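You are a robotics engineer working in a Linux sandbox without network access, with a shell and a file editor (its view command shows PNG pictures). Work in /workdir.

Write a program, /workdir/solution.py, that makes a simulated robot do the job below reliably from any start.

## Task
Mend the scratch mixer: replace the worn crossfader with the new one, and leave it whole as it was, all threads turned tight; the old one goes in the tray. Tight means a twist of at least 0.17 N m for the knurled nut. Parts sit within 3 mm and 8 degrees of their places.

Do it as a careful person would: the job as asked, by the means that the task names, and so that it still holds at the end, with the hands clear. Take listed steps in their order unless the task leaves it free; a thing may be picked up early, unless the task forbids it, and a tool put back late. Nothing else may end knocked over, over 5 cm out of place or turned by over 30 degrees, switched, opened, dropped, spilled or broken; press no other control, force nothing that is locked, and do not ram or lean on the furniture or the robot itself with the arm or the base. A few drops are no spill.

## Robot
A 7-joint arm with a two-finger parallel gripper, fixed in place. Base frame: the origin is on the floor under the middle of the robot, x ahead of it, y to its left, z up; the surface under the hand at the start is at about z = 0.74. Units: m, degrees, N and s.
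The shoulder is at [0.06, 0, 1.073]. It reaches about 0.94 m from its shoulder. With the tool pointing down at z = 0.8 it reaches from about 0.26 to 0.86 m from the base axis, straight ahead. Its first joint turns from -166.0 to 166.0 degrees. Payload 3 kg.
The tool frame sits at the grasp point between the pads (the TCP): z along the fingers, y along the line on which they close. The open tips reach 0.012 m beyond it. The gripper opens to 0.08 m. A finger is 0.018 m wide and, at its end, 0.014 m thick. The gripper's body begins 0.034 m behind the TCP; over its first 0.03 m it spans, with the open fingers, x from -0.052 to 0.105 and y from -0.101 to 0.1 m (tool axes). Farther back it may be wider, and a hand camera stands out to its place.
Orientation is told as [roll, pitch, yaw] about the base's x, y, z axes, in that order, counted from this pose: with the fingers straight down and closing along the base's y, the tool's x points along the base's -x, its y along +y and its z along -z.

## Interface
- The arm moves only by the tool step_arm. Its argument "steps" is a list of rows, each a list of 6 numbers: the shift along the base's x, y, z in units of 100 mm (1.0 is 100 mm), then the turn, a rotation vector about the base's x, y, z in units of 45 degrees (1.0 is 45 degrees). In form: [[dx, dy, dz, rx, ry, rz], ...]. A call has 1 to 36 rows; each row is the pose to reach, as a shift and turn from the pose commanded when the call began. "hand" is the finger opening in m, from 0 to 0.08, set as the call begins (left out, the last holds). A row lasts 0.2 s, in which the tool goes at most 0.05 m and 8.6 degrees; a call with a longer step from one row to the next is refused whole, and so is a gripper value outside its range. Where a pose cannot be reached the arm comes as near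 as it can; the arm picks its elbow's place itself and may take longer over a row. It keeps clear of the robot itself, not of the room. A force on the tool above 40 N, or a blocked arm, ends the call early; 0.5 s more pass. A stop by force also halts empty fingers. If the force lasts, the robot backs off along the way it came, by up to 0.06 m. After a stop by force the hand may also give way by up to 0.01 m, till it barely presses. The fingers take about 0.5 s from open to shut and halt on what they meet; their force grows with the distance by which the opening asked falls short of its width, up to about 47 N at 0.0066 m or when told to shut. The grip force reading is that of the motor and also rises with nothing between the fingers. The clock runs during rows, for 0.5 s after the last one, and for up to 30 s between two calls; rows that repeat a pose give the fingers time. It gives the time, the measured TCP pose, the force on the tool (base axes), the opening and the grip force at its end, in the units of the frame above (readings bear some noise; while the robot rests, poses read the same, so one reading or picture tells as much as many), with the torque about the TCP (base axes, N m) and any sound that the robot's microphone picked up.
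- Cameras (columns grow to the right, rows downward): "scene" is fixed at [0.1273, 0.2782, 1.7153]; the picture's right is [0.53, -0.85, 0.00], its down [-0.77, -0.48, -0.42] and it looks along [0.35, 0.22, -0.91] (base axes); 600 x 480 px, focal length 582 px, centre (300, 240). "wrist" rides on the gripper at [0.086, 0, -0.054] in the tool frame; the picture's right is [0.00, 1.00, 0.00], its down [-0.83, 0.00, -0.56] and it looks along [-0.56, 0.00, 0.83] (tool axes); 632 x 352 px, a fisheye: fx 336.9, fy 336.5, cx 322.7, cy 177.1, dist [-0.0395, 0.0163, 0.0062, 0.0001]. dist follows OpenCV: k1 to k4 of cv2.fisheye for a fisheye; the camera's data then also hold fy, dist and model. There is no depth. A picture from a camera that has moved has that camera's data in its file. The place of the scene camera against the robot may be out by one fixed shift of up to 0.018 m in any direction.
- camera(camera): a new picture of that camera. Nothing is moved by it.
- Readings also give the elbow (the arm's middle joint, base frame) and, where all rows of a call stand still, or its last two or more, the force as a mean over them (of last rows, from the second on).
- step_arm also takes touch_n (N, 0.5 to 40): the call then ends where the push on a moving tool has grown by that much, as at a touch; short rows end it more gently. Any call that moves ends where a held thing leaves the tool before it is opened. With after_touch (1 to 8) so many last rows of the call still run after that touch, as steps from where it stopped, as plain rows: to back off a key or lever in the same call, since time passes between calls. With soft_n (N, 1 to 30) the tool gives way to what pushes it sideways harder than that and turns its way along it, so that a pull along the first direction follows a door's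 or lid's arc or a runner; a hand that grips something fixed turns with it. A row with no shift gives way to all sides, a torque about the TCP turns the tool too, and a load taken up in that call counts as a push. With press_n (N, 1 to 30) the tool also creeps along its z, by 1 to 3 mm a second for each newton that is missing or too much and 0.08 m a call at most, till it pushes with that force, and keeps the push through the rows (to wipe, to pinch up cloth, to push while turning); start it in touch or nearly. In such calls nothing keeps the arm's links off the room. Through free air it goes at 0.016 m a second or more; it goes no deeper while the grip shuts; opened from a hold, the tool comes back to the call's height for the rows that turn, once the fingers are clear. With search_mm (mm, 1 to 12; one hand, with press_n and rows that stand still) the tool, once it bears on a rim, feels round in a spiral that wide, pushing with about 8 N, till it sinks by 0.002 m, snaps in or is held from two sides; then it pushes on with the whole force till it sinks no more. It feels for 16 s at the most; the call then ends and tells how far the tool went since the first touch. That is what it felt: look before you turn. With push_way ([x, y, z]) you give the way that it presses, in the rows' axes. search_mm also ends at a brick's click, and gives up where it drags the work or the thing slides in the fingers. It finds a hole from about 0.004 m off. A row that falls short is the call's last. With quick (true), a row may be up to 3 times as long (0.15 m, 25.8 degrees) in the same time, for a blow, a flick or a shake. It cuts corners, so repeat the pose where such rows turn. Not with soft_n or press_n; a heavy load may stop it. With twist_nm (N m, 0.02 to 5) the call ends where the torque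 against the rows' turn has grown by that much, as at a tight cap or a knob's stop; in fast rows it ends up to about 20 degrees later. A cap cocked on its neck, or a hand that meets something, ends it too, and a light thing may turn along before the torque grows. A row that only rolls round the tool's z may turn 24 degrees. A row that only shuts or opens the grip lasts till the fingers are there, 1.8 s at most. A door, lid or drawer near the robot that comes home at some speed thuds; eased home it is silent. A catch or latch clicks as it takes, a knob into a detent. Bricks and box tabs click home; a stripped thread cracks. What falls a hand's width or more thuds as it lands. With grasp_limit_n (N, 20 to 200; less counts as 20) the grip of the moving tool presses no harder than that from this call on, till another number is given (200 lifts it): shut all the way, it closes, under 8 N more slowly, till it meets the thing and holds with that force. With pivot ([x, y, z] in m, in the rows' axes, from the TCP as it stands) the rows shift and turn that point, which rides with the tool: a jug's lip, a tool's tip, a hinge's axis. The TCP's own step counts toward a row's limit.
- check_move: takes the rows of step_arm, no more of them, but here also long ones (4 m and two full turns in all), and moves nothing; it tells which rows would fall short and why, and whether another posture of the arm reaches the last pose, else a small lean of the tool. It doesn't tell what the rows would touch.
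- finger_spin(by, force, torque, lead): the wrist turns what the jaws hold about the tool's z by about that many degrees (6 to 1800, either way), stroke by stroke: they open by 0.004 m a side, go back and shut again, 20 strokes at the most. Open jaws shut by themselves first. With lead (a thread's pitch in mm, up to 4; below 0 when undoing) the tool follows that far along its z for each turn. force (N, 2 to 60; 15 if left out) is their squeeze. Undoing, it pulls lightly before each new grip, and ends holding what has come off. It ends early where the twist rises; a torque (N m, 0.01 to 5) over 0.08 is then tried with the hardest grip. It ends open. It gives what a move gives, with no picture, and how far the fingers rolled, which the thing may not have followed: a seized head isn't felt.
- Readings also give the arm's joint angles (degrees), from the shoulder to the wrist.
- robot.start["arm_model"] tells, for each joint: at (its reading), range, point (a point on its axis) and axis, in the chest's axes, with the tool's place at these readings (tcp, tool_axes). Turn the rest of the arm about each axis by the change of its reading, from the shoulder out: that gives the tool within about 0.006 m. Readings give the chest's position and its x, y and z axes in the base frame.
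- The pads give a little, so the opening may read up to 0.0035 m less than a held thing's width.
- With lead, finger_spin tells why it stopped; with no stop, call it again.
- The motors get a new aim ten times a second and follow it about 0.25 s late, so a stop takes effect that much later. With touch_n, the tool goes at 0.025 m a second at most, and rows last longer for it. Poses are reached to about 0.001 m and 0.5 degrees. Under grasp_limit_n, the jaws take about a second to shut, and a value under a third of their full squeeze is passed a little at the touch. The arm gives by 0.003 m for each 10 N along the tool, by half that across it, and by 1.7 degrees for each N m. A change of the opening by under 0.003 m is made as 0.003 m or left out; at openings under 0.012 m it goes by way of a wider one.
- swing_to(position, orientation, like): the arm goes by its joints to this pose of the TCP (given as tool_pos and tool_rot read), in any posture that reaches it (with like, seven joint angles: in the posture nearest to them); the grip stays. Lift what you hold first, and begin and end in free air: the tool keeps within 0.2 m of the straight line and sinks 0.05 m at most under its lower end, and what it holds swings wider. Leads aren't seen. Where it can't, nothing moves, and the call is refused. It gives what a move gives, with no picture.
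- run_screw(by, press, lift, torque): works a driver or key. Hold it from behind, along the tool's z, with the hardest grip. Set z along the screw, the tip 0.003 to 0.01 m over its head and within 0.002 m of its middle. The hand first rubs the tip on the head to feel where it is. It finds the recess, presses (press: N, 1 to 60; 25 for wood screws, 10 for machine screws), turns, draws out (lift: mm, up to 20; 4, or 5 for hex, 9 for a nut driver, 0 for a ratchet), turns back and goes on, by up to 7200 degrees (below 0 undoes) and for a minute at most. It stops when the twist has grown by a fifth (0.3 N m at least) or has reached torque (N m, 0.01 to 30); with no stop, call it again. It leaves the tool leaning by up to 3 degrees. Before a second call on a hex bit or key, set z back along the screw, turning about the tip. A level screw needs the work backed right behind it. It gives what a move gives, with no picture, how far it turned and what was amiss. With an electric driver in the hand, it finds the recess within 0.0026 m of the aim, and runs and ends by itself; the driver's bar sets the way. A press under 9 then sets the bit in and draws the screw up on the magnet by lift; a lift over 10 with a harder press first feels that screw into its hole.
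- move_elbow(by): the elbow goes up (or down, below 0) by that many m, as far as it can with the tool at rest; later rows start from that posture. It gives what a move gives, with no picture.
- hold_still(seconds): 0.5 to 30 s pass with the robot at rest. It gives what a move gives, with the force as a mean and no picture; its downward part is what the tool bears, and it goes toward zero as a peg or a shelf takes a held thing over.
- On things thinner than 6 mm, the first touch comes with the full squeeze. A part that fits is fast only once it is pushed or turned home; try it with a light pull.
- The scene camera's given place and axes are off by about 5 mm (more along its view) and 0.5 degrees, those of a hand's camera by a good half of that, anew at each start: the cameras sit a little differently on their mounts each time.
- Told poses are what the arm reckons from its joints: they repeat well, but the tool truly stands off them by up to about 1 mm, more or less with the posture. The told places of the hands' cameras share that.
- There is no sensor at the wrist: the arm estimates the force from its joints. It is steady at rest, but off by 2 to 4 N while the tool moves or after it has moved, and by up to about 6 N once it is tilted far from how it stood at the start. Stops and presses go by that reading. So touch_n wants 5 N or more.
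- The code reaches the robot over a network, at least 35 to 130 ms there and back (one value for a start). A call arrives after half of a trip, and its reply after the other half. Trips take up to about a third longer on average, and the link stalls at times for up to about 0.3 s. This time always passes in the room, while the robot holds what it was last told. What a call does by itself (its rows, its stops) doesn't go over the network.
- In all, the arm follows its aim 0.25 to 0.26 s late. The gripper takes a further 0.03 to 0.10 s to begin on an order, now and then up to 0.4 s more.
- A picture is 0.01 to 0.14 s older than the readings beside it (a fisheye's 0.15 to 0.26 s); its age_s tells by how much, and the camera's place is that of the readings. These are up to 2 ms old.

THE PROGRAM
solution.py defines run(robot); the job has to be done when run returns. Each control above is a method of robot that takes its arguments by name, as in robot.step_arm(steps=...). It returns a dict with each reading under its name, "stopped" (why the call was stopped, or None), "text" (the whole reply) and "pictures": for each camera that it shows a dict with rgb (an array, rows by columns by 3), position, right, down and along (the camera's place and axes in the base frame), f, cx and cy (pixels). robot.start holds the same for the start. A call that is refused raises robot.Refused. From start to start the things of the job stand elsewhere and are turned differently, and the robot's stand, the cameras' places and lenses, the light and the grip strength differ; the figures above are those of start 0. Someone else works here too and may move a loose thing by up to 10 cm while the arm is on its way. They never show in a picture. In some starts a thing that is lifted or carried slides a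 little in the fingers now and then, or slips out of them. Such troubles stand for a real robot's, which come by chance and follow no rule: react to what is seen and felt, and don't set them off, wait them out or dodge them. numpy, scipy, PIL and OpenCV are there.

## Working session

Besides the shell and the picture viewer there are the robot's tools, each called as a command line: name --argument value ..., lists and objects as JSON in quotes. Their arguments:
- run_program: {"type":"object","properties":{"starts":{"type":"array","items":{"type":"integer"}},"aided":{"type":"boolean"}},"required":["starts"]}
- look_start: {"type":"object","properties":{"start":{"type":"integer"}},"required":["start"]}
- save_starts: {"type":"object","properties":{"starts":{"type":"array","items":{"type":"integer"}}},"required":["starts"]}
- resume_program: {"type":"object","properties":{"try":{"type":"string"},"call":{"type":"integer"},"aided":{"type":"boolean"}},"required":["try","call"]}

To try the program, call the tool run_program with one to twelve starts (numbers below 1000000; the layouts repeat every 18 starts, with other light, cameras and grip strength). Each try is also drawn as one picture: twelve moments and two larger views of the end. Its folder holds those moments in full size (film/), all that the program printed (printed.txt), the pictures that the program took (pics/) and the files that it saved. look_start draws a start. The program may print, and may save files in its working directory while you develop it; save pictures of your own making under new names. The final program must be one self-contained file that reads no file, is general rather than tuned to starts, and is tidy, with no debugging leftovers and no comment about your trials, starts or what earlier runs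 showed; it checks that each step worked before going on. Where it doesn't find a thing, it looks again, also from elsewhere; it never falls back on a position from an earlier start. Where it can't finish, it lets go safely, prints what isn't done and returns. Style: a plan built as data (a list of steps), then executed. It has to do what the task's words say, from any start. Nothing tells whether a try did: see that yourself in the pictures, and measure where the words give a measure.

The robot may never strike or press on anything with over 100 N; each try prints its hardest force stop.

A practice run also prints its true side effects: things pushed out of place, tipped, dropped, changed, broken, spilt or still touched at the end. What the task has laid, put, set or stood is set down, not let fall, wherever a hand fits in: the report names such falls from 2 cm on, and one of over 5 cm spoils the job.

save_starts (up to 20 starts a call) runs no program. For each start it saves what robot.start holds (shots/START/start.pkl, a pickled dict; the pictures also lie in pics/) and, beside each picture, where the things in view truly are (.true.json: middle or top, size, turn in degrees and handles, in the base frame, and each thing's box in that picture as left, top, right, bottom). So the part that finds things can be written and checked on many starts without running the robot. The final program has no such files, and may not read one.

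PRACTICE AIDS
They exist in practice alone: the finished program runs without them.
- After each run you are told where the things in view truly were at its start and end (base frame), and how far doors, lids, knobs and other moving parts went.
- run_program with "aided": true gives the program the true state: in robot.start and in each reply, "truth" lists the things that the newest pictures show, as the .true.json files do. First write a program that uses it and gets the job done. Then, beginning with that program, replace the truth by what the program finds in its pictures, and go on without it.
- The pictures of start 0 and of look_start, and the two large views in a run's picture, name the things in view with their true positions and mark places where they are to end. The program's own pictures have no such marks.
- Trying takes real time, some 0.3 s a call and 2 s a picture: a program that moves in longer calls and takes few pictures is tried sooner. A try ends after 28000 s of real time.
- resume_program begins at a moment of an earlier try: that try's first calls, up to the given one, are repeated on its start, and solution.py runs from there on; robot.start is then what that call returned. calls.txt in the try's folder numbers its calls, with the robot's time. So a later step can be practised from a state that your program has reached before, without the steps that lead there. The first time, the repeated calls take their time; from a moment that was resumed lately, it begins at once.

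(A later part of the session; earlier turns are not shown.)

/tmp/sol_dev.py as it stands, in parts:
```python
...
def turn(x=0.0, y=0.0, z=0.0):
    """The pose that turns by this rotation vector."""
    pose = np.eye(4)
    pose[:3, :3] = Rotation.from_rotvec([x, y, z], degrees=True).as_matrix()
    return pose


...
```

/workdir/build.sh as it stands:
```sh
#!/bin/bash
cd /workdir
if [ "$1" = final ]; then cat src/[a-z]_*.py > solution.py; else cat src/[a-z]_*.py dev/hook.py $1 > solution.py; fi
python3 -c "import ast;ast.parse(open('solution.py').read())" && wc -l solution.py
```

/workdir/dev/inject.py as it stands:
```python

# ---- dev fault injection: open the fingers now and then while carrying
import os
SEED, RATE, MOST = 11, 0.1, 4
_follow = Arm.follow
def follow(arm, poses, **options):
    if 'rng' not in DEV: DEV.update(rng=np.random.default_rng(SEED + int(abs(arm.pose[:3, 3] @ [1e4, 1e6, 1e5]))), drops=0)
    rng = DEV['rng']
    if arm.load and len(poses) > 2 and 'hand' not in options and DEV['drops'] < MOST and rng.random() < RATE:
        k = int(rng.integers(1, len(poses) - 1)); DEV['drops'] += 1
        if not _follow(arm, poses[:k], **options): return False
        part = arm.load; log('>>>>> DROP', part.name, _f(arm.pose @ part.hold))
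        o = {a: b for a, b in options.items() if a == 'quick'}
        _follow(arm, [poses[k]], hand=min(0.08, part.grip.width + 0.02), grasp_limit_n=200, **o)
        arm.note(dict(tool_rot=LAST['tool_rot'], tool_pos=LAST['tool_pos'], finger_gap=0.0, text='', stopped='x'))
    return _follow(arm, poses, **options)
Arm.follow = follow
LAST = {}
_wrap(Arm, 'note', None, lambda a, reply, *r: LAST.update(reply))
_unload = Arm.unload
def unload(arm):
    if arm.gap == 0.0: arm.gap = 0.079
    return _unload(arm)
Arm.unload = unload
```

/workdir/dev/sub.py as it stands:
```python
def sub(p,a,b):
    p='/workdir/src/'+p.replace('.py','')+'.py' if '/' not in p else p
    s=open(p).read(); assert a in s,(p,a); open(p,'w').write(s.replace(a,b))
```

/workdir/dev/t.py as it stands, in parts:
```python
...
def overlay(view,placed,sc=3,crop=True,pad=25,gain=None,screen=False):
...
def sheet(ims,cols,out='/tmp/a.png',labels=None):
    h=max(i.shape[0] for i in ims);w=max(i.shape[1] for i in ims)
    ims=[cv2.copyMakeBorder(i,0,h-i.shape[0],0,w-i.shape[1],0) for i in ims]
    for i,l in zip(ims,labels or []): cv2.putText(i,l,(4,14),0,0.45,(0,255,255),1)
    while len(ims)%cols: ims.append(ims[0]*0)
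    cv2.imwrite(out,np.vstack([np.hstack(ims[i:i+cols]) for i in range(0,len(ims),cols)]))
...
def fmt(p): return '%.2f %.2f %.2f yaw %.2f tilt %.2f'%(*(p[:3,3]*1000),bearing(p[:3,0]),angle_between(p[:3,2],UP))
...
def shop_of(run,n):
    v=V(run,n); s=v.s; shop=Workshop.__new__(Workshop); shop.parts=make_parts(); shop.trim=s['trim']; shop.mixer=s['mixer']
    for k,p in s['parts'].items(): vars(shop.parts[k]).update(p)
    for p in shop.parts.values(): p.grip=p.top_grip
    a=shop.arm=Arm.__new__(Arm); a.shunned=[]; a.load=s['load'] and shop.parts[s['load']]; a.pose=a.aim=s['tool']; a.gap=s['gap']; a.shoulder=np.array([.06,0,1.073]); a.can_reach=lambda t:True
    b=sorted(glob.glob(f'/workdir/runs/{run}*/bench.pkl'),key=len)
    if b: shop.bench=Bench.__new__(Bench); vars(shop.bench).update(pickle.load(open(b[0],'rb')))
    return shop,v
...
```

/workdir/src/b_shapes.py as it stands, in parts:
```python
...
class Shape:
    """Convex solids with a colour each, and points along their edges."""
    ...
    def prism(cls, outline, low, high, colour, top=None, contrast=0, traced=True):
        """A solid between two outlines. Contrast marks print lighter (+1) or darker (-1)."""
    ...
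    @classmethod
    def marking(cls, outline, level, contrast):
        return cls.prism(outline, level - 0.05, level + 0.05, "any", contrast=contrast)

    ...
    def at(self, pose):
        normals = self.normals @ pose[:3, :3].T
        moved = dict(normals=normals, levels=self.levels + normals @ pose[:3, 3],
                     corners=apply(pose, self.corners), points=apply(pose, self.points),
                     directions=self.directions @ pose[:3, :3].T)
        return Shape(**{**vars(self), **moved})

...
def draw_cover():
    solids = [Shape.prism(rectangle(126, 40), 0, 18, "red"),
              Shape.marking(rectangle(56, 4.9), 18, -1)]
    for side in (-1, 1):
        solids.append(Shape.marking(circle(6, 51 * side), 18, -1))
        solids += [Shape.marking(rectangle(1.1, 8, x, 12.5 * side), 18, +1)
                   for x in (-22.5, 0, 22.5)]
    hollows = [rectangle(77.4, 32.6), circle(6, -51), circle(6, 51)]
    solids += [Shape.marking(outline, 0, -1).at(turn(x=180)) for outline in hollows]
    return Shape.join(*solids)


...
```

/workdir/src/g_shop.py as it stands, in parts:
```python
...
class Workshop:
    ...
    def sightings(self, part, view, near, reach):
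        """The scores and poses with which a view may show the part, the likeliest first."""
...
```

```bash
cd /workdir; for s in 108 109 110; do echo == $s; awk '/===== roll/{f=1} f' runs/061_start$s/log.txt | grep -v " x[0-9]* \|view \|chose" | cut -c1-150 | head -$([ $s = 108 ] && echo 6 || echo 45); done
```

```text
== 108
[133  269.0] ===== roll
[136  272.2] shows cover True 0.79 [] (545.7 90.8 740.0 yaw 15.3 tilt 0.2) 
[137  272.2] shows cover False 0.37 [] (545.7 90.8 740.0 yaw 15.3 tilt 0.2) 
[137  272.2] !!!!! SETBACK the cover is no longer where it was
[142  277.8] shows cover False 0.10 [] (545.7 90.8 740.0 yaw 15.3 tilt 0.2) 
[145  284.3] !!!!! SETBACK the fingers missed the cover
== 109
[133  283.3] ===== roll
[136  289.0] shows cover True 0.80 [] (521.1 141.9 740.0 yaw -180.0 tilt 0.3) 
[140  296.4] in hand cover True [0.88, 0.85, 0.85] off [-0.   0.   0.3] [0. 0. 0.] 
[144  305.0] ELBOW OUT
[145  306.4]    move_elbow {'by': 0.3} [550.4, 141.7, 908.7] [0.3, -45.0, 179.9] F [-0.1, 1.0, -2.5] gap 39.9 J 163 -37 -145 96 -6 94 -157 out of reac
[147  307.5] in hand cover True [0.85, 0.68, 0.68] off [-0.   0.   0.3] [0. 0. 0.] 
[153  318.0] ELBOW OUT
[154  319.4]    move_elbow {'by': 0.3} [517.7, 103.7, 964.6] [0.0, 0.2, 59.6] F [-1.0, 1.8, -0.5] gap 79.8 J 124 11 -111 140 15 44 -57 out of reach, a
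[155  320.5] UNTWIST [124.8, 11.5, -112.0, 140.5, 15.7, 44.9, -58.5]
[158  327.7]    swing_to {'position': [0.5885, 0.1168, 1.0401], 'orientation': [-0.1, -0.1, 56.3], 'like': [np.float64(11.278053079235256), 10, 0, 115
[160  328.9] sightings cover [('0.64', '(531.5 142.5 803.0 yaw 134.9 tilt 90.0)')]
[160  328.9] shows cover True 0.64 ['0.64', '0.55', '0.55'] (531.5 142.5 803.0 yaw 89.8 tilt 90.0) 
[163  334.5] shows cover False 0.42 [] (531.5 142.5 803.0 yaw 89.8 tilt 90.0) 
[163  334.5] !!!!! SETBACK the cover is no longer where it was
[168  339.4] sightings cover [('0.63', '(531.5 142.8 803.0 yaw 134.8 tilt 90.0)')]
[168  339.4] shows cover True 0.63 ['0.63', '0.54', '0.54'] (531.5 142.8 803.0 yaw 89.7 tilt 90.0) 
[171  345.4] shows cover True 0.63 [] (529.1 142.9 803.0 yaw 96.3 tilt 90.0) 
[175  352.2] in hand cover True [0.95, 0.94, 0.38] off [-0.6  0.4  1.3] [ 0.3 -0.7  0. ] 
[180  360.6] in hand cover True [0.96, 0.96, 0.36] off [ 3.   0.4 -2.2] [-0.  -0.7  0.5] 
[184  367.7] >>>>> DROP cover (533.8 137.5 760.0 yaw 120.1 tilt 90.0)
[186  371.5] ===== put the cover back
[189  373.8] sightings cover [('0.69', '(536.6 131.7 760.0 yaw 120.2 tilt 90.0)')]
[189  373.8] shows cover True 0.00 ['0.69', '0.62', '-0.01'] (536.6 131.7 760.0 yaw 120.2 tilt 90.0) 
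[192  380.0] shows cover True 0.86 [] (537.7 131.2 760.0 yaw 120.2 tilt 90.0) 
[196  386.7] in hand cover True [0.96, 0.96, 0.96] off [ 0.   0.  -0.2] [0. 0. 0.] 
[201  395.4] in hand cover True [0.87, 0.87, 0.16] off [-1.3  0.7  0.9] [ 0.1 -0.7  0.5] 
[206  402.1] shows cover True 0.62 [] (529.4 139.4 803.0 yaw 71.7 tilt 90.0) 
[209  404.7] sightings cover [('0.64', '(531.8 139.8 803.0 yaw 135.2 tilt 90.0)')]
[209  404.7] shows cover True 0.63 ['0.64', '0.54', '0.54'] (531.8 139.8 803.0 yaw 64.8 tilt 90.0) 
[212  412.1] shows cover False 0.42 [] (531.8 139.8 803.0 yaw 64.8 tilt 90.0) 
[212  412.1] !!!!! SETBACK the cover is no longer where it was
[217  418.1] sightings cover [('0.62', '(531.7 139.9 803.0 yaw 135.2 tilt 90.0)')]
[217  418.1] shows cover True 0.62 ['0.62', '0.54', '0.54'] (531.7 139.8 803.0 yaw 64.8 tilt 90.0) 
[220  425.4] shows cover False 0.40 [] (531.7 139.8 803.0 yaw 64.8 tilt 90.0) 
[224  432.6] in hand cover True [0.63, 0.63, 0.46] off [-0.3 -0.2  1.3] [-0.5  0.1  0. ] 
[229  443.8] in hand cover True [0.77, 0.77, 0.3] off [0.4 1.1 0.8] [-0.2 -0.2  0.1] 
[234  450.8] shows cover True 0.83 [] (540.8 141.9 740.0 yaw 14.9 tilt 0.3) 
[237  454.0] sightings cover [('0.69', '(541.6 141.5 740.0 yaw 14.7 tilt 0.0)')]
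[237  454.0] shows cover True 0.70 ['0.69', '0.61', '0.61'] (541.7 141.4 740.0 yaw 14.7 tilt 0.3) 
[240  460.3] shows cover True 0.80 [] (541.7 141.7 740.0 yaw 14.8 tilt 0.3) 
[244  467.6] in hand cover True [0.88, 0.79, 0.79] off [-0.2  0.  -0.3] [0. 0. 0.] 
[247  473.0] !!!!! SETBACK the cover slipped out of the fingers
[252  477.3] sightings cover [('0.75', '(542.6 176.8 740.0 yaw 3.7 tilt 0.0)')]
[252  477.3] shows cover True 0.00 ['0.75', '0.68', '-0.10'] (542.6 176.8 740.0 yaw 3.7 tilt 0.0) 
[255  485.0] shows cover True 0.70 [] (543.2 176.7 740.0 yaw 3.4 tilt 0.0) 
== 110
[137  281.4] ===== roll
[139  287.1] ELBOW OUT
[140  288.5]    move_elbow {'by': 0.3} [677.4, 132.0, 813.5] [0.1, 45.1, -135.0] F [-1.1, 0.4, 0.8] gap 60.6 J -25 49 23 115 -69 -21 -165 out of reach
[142  289.5] shows cover True 0.87 [] (712.9 167.4 740.0 yaw -134.7 tilt 0.0) 
[146  296.6] in hand cover True [0.92, 0.87, 0.87] off [ 0.1  0.  -0. ] [0. 0. 0.] 
[150  306.4] ELBOW OUT
[151  308.5]    move_elbow {'by': 0.3} [538.4, 421.2, 907.9] [-0.2, -45.2, 135.0] F [0.1, 1.1, 1.1] gap 39.8 J 24 34 6 98 43 68 -128 out of reach, app
[153  309.5] in hand cover True [0.35, 0.46, 0.31] off [ 0.1  0.  -0. ] [0. 0. 0.] 
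[160  319.2] sightings cover [('0.61', '(525.4 431.0 803.0 yaw 90.8 tilt 90.0)')]
[160  319.2] shows cover True 0.61 ['0.61', '0.52', '0.52'] (525.4 430.9 803.0 yaw 70.9 tilt 89.9) 
[163  326.8] shows cover True 0.51 [] (526.5 430.2 803.0 yaw 70.6 tilt 89.9) 
[167  333.9] in hand cover True [0.74, 0.66, 0.5] off [ 0.8 -0.2 -1.6] [-0.3 -0.2  0.1] 
[172  345.2] in hand cover True [0.84, 0.84, 0.16] off [ 1.8  1.  -1.5] [-0.1  0.4 -0.1] 
[176  352.0] >>>>> DROP cover (732.8 167.7 758.0 yaw 150.3 tilt 179.9)
[178  356.0] ===== put the cover back
[181  358.6] sightings cover [('0.84', '(732.8 167.6 758.0 yaw 150.2 tilt 180.0)')]
[181  358.6] shows cover True 0.00 ['0.84', '0.74', '0.04'] (732.8 167.6 758.0 yaw -29.8 tilt 180.0) 
[181  358.6] none of cost 3.78
[184  365.4] shows cover False 0.16 [] (732.8 167.6 758.0 yaw -29.8 tilt 180.0) 
[184  365.4] !!!!! SETBACK the cover is no longer where it was
[189  371.7] sightings cover [('0.78', '(826.3 174.0 758.0 yaw 151.4 tilt 180.0)')]
[189  371.7] shows cover True 0.00 ['0.78', '0.70', '-0.10'] (826.3 174.0 758.0 yaw -28.6 tilt 180.0) 
[189  371.7] none of cost 3.40
[192  377.3] shows cover True 0.79 [] (826.7 173.2 758.0 yaw -28.8 tilt 180.0) 
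[196  385.0] in hand cover True [0.88, 0.82, 0.82] off [-0.   0.  -0.1] [0. 0. 0.] 
[202  397.4] in hand cover True [0.82, 0.84, 0.71] off [-0.   0.  -0.1] [0. 0. 0.] 
[203  398.6] ELBOW OUT
[204  399.6]    move_elbow {'by': 0.3} [460.4, 3.6, 782.5] [0.1, 30.0, -105.2] F [-0.5, 0.5, 0.1] gap 39.8 J 36 22 -39 147 84 42 26 out of reach, appr
[209  406.0] shows cover True 0.80 [] (471.9 47.2 758.0 yaw 75.6 tilt 179.9) 
[212  410.5] sightings cover [('0.68', '(472.2 46.6 758.0 yaw 75.5 tilt 180.0)')]
[212  410.5] shows cover True 0.68 ['0.68', '0.63', '0.63'] (472.2 46.6 758.0 yaw 75.5 tilt 179.9) 
[215  416.5] shows cover True 0.83 [] (472.3 46.6 758.0 yaw 75.5 tilt 179.9) 
[219  423.6] in hand cover True [0.88, 0.87, 0.87] off [-0.3  0.   0.2] [0. 0. 0.] 
[224  433.7] in hand cover True [0.87, 0.73, 0.65] off [-0.3  0.   0.2] [0. 0. 0.] 
[229  440.5] shows cover True 0.50 [] (526.8 432.0 803.0 yaw 58.2 tilt 89.9) 
[232  444.2] sightings cover [('0.61', '(526.0 433.1 803.0 yaw 90.5 tilt 90.0)')]
[232  444.2] shows cover True 0.60 ['0.61', '0.51', '0.51'] (526.0 433.0 803.0 yaw 59.0 tilt 89.9) 
[235  450.7] shows cover False 0.43 [] (526.0 433.0 803.0 yaw 59.0 tilt 89.9) 
[235  450.7] !!!!! SETBACK the cover is no longer where it was
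[240  455.6] sightings cover [('0.61', '(525.8 433.0 803.0 yaw 90.8 tilt 90.0)')]
[240  455.6] shows cover True 0.59 ['0.61', '0.51', '0.51'] (525.7 432.8 803.0 yaw 59.4 tilt 89.9) 
[243  462.5] shows cover True 0.47 [] (525.7 432.6 803.0 yaw 58.9 tilt 89.9) 
[247  469.6] in hand cover True [0.35, 0.42, 0.27] off [-0.   0.  -0.3] [0. 0. 0.] 
[252  480.3] in hand cover True [0.27, 0.74, 0.74] off [-0.   0.  -0.3] [0. 0. 0.] 
[257  487.0] shows cover True 0.89 [] (531.3 147.1 740.0 yaw 15.4 tilt 0.1) 
```

```bash
cd /workdir; grep -n "view" runs/061_start110/log.txt | awk -F'[][]' '{split($2,a," "); if (a[1]>=215 && a[1]<=257) print}' | cut -c1-50 | tr '\n' ' '; python3 - <<'E'
exec(open('/workdir/dev/t.py').read())
import re
log=open('/workdir/runs/061_start110/log.txt').read()
ns=[int(m.group(2)) for m in re.finditer(r'\[ *(\d+) +[\d.]+\] +view (\d+)',log) if 215<=int(m.group(1))<=257]
ims=[];labs=[]
for n in ns:
    shop,v=shop_of('061_start110',n); c=shop.parts['cover']
    pose=shop.arm.pose@c.hold if shop.arm.load else c.pose
    ims.append(overlay(v,c.shape.at(pose),sc=0.66,crop=False)); labs.append(str(n))
sheet(ims,3,labels=labs)
E
```

```text
279:[215  416.5]    view 42 wrist 284:[219  423.6]    view 43 wrist 290:[224  433.7]    view 44 wrist 296:[229  440.5]    view 45 wrist 300:[232  444.2]    view 46 wrist 305:[235  450.7]    view 47 wrist 312:[240  455.6]    view 48 wrist 317:[243  462.5]    view 49 wrist 322:[247  469.6]    view 50 wrist 328:[252  480.3]    view 51 wrist 334:[257  487.0]    view 52 wrist 
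```

View /tmp/a.png

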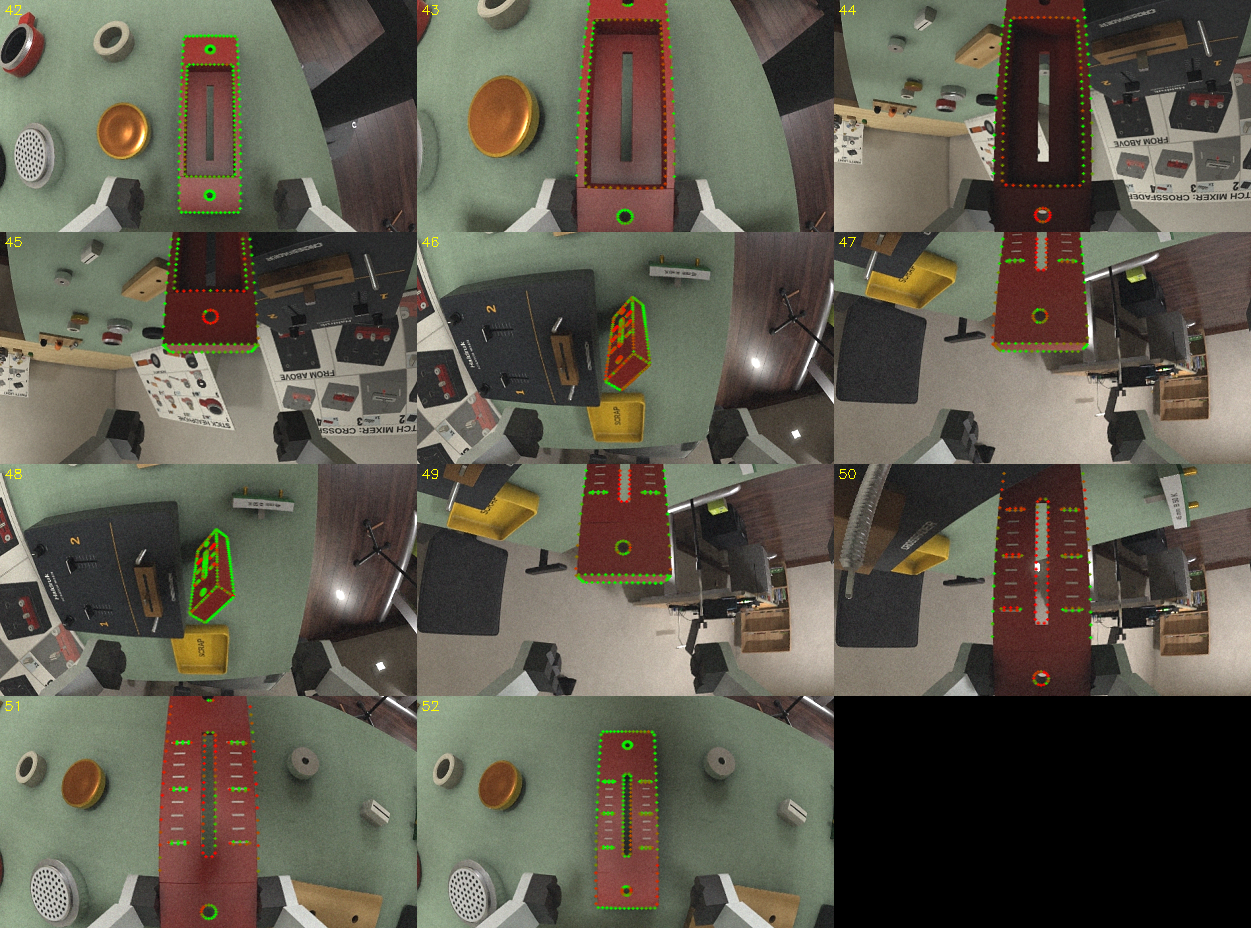

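```bash
cd /workdir; python3 - <<'E'
exec(open('/workdir/dev/sub.py').read())
sub('b_shapes','''    solids += [Shape.marking(outline, 0, -1).at(turn(x=180)) for outline in hollows]
''','''    solids += [Shape.marking(outline, 0, -1, "red").at(turn(x=180)) for outline in hollows]
''')
sub('b_shapes','''    def marking(cls, outline, level, contrast):
        return cls.prism(outline, level - 0.05, level + 0.05, "any", contrast=contrast)''','''    def marking(cls, outline, level, contrast, colour="any"):
        return cls.prism(outline, level - 0.05, level + 0.05, colour, contrast=contrast)''')
exec(open('/workdir/dev/t.py').read())
for n in (108,109,110,111):
    shop,v=shop_of('059_start104',n); c=shop.parts['cover']; t=time.time()
    print(n,[(round(s,2),fmt(q)) for s,q in shop.sightings(c,v,np.array([.514,.083,.74]),.05)],round(time.time()-t,1))
E
grep -n "view\|sightings\|shows\|SETB" runs/059_start104/log.txt | awk -F'[][]' '{split($2,a," "); if (a[1]>=288 && a[1]<=382) print}' | cut -c1-150 | head -50
```

```text
108 [(0.71, '514.04 82.72 758.05 yaw 15.08 tilt 180.00')] 0.8
109 [(0.71, '514.50 82.57 758.05 yaw 14.93 tilt 180.00')] 0.8
110 [(0.69, '513.92 82.43 758.05 yaw 15.28 tilt 180.00')] 0.9
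111 [(0.66, '514.26 82.89 758.05 yaw 15.09 tilt 180.00')] 0.9
387:[289  491.8] !!!!! SETBACK the cover slipped out of the fingers
390:[292  493.8]    view 63 wrist
395:[295  495.1]    view 64 wrist
396:[295  495.1] sightings cover [('0.23', '(630.5 345.0 795.0 yaw 83.0 tilt 0.0)')]
397:[295  495.1] shows cover False 0.00 ['0.23', '0.21', '-0.10'] (555.7 396.0 795.0 yaw -82.2 tilt 0.0) 
400:[298  497.5]    view 65 wrist
401:[298  497.5] sightings cover [('0.53', '(628.6 345.1 795.0 yaw 85.5 tilt 0.0)')]
404:[301  500.6]    view 66 wrist
405:[301  500.6] sightings cover [('0.50', '(629.1 345.4 795.0 yaw 85.3 tilt 0.0)')]
406:[301  500.6] shows cover False 0.00 ['0.50', '0.31', '0.41'] (555.7 396.0 795.0 yaw -82.2 tilt 0.0) 
409:[304  505.4]    view 67 wrist
410:[304  505.4] sightings cover [('0.52', '(628.9 344.9 795.0 yaw 85.5 tilt 0.0)')]
411:[304  505.4] shows cover False 0.00 ['0.52', '0.43', '0.43'] (555.7 396.0 795.0 yaw -82.2 tilt 0.0) 
414:[307  509.9]    view 68 wrist
415:[307  509.9] sightings cover [('0.31', '(630.5 361.7 795.0 yaw 85.1 tilt 0.0)')]
417:[309  512.5]    view 69 wrist
418:[309  512.5] sightings cover [('0.47', '(625.9 343.8 795.0 yaw 85.6 tilt 0.0)'), ('0.47', '(625.9 343.8 795.0 yaw 85.6 tilt 0.0)')]
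420:[311  517.4]    view 70 wrist
421:[311  517.4] sightings cover [('0.51', '(625.9 344.5 795.0 yaw 85.5 tilt 0.0)'), ('0.28', '(661.8 585.2 748.5 yaw 75.7 tilt 25.0)'), ('0.27', '(61
424:[314  521.5]    view 71 wrist
425:[314  521.5] sightings cover []
426:[314  521.5] shows cover False 0.00 ['-0.10'] (555.7 396.0 795.0 yaw -82.2 tilt 0.0) 
428:[316  524.9]    view 72 wrist
429:[316  524.9] sightings cover []
431:[318  528.0]    view 73 wrist
432:[318  528.0] sightings cover [('0.30', '(858.0 181.9 740.0 yaw 86.8 tilt 0.0)'), ('0.24', '(877.2 134.5 748.5 yaw 146.1 tilt 25.0)')]
435:[321  532.1]    view 74 wrist
436:[321  532.1] sightings cover []
437:[321  532.1] shows cover False 0.00 ['-0.10'] (555.7 396.0 795.0 yaw -82.2 tilt 0.0) 
440:[324  533.9]    view 75 wrist
441:[324  533.9] sightings cover []
442:[324  533.9] shows cover False 0.00 ['-0.10'] (555.7 396.0 795.0 yaw -82.2 tilt 0.0) 
444:[326  537.6]    view 76 wrist
445:[326  537.6] sightings cover []
446:[326  537.6] !!!!! SETBACK the cover is not to be found
449:[329  543.5]    view 77 wrist
454:[332  545.2]    view 78 wrist
455:[332  545.2] sightings cover []
456:[332  545.2] shows cover False 0.00 ['-0.10'] (556.0 396.1 795.0 yaw -82.3 tilt 0.0) 
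459:[335  547.0]    view 79 wrist
460:[335  547.0] sightings cover [('0.38', '(627.2 345.2 803.5 yaw 85.5 tilt 25.0)')]
463:[338  549.8]    view 80 wrist
464:[338  549.8] sightings cover [('0.46', '(628.9 345.1 795.0 yaw 85.1 tilt 0.0)')]
465:[338  549.8] shows cover False 0.00 ['0.46', '0.35', '0.15'] (556.0 396.1 795.0 yaw -82.3 tilt 0.0) 
468:[341  555.1]    view 81 wrist
469:[341  555.1] sightings cover [('0.47', '(628.6 345.0 795.0 yaw 85.5 tilt 0.0)'), ('0.23', '(682.0 302.1 748.5 yaw 83.4 tilt 25.0)')]
470:[341  555.1] shows cover False 0.14 ['0.47', '0.23', '0.41', '0.34', '0.19'] (556.0 396.1 795.0 yaw -82.3 tilt 0.0) 
473:[344  561.2]    view 82 wrist
474:[344  561.2] sightings cover [('0.33', '(630.4 360.1 795.0 yaw 85.5 tilt 0.0)')]
476:[346  563.9]    view 83 wrist
```

```bash
cd /workdir; grep -n "491.8\|490.6" runs/059_start104/calls.txt | cut -c1-100; python3 - <<'E'
import re
s=open('/workdir/dev/res.py').read()
s=re.sub(r"CASES = .*", "CASES = {491.8: ('059_start104', 63, 'put the cover back', 5)}", s)
open('/workdir/dev/res.py','w').write(s)
E
./build.sh dev/res.py
```

```text
288:288 490.6 s step_arm
289:289 491.8 s step_arm
1844 solution.py
```

resume_program --try "059_start104" --call 289

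```text
start 104: the program ran to its end; ended at 1035 s after 285 calls; force stops 0; side effects: none; picture: runs/062_start104/film.png
truly, at the start (base frame, m): scratch mixer middle [0.631, 0.406, 0.781], turned -82.0 degrees; fader cover middle [0.556, 0.396, 0.804], turned -82.0 degrees; fader cap middle [0.556, 0.396, 0.824], turned -82.0 degrees; new crossfader middle [0.635, 0.124, 0.751], turned 91.0 degrees; knurled nut middle [0.549, 0.446, 0.82], turned -82.0 degrees; knurled nut middle [0.563, 0.345, 0.82], turned -82.0 degrees; worn crossfader middle [0.556, 0.396, 0.805], turned -82.0 degrees; scrap tray top [0.548, 0.631, 0.744], turned -94.0 degrees; spare part holder middle [0.585, 0.21, 0.747], turned -90.0 degrees; scratch mixer channel two fader middle [0.666, 0.371, 0.801], slid to 0.036 (shut 0.0, open 0.045); scratch mixer channel one fader middle [0.655, 0.45, 0.801], slid to 0.036 (shut 0.0, open 0.045); scratch mixer channel two gain knob middle [0.721, 0.354, 0.803], turned to 0.0 degrees (shut -140.0, open 140.0); scratch mixer channel one gain knob middle [0.703, 0.481, 0.803], turned to 0.0 degrees (shut -140.0, open 140.0); speaker driver middle [0.535, -0.01, 0.748], turned -90.0 degrees
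truly, at the end (base frame, m): scratch mixer middle [0.629, 0.406, 0.781], turned -82.0 degrees; fader cover middle [0.554, 0.395, 0.804], turned -82.0 degrees; fader cap middle [0.554, 0.396, 0.823], turned -82.0 degrees; new crossfader middle [0.554, 0.396, 0.805], turned 98.0 degrees; knurled nut middle [0.547, 0.446, 0.82], turned -122.0 degrees; knurled nut middle [0.561, 0.345, 0.82], turned -79.0 degrees; worn crossfader middle [0.532, 0.628, 0.755], turned -133.0 degrees; scrap tray top [0.548, 0.631, 0.744], turned -94.0 degrees; spare part holder middle [0.585, 0.21, 0.747], turned -90.0 degrees
truly, parts that move: scratch mixer channel two fader slides from 0 (shut) to 45 (open) mm: 36 at the start, 36 to 36 on the way, 36 at the end; scratch mixer channel one fader slides from 0 (shut) to 45 (open) mm: 36 at the start, 36 to 36 on the way, 36 at the end; scratch mixer channel two gain knob turns from -140 (shut) to 140 (open) degrees: 0 at the start, 0 to 0 on the way, -0 at the end; scratch mixer channel one gain knob turns from -140 (shut) to 140 (open) degrees: 0 at the start, 0 to 0 on the way, -0 at the end
untwist 41 [141.5, -17.6, -139.7, 149.9, -35.3, 19.9, -191.1]
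untwist 49 [149.4, -22.6, -149.3, 147.9, -42.6, 16.7, -185.5]
put the cover back: the cover is no longer where it was
untwist 120 [148.4, -15.8, -145.8, 150.6, -30.2, 18.3, -194.7]
put the cover back: the cover is no longer where it was
untwist 129 [127.6, -4.9, -120.8, 152.6, -9.7, 25.2, -36.7]
put the cover back True
do the left nut up tight True
do the right nut up tight True
push the cap on True
take the hand away True
```

```bash
cd /workdir; cp -r src old/src_062; ./build.sh dev/inject.py
```

```text
1850 solution.py
```

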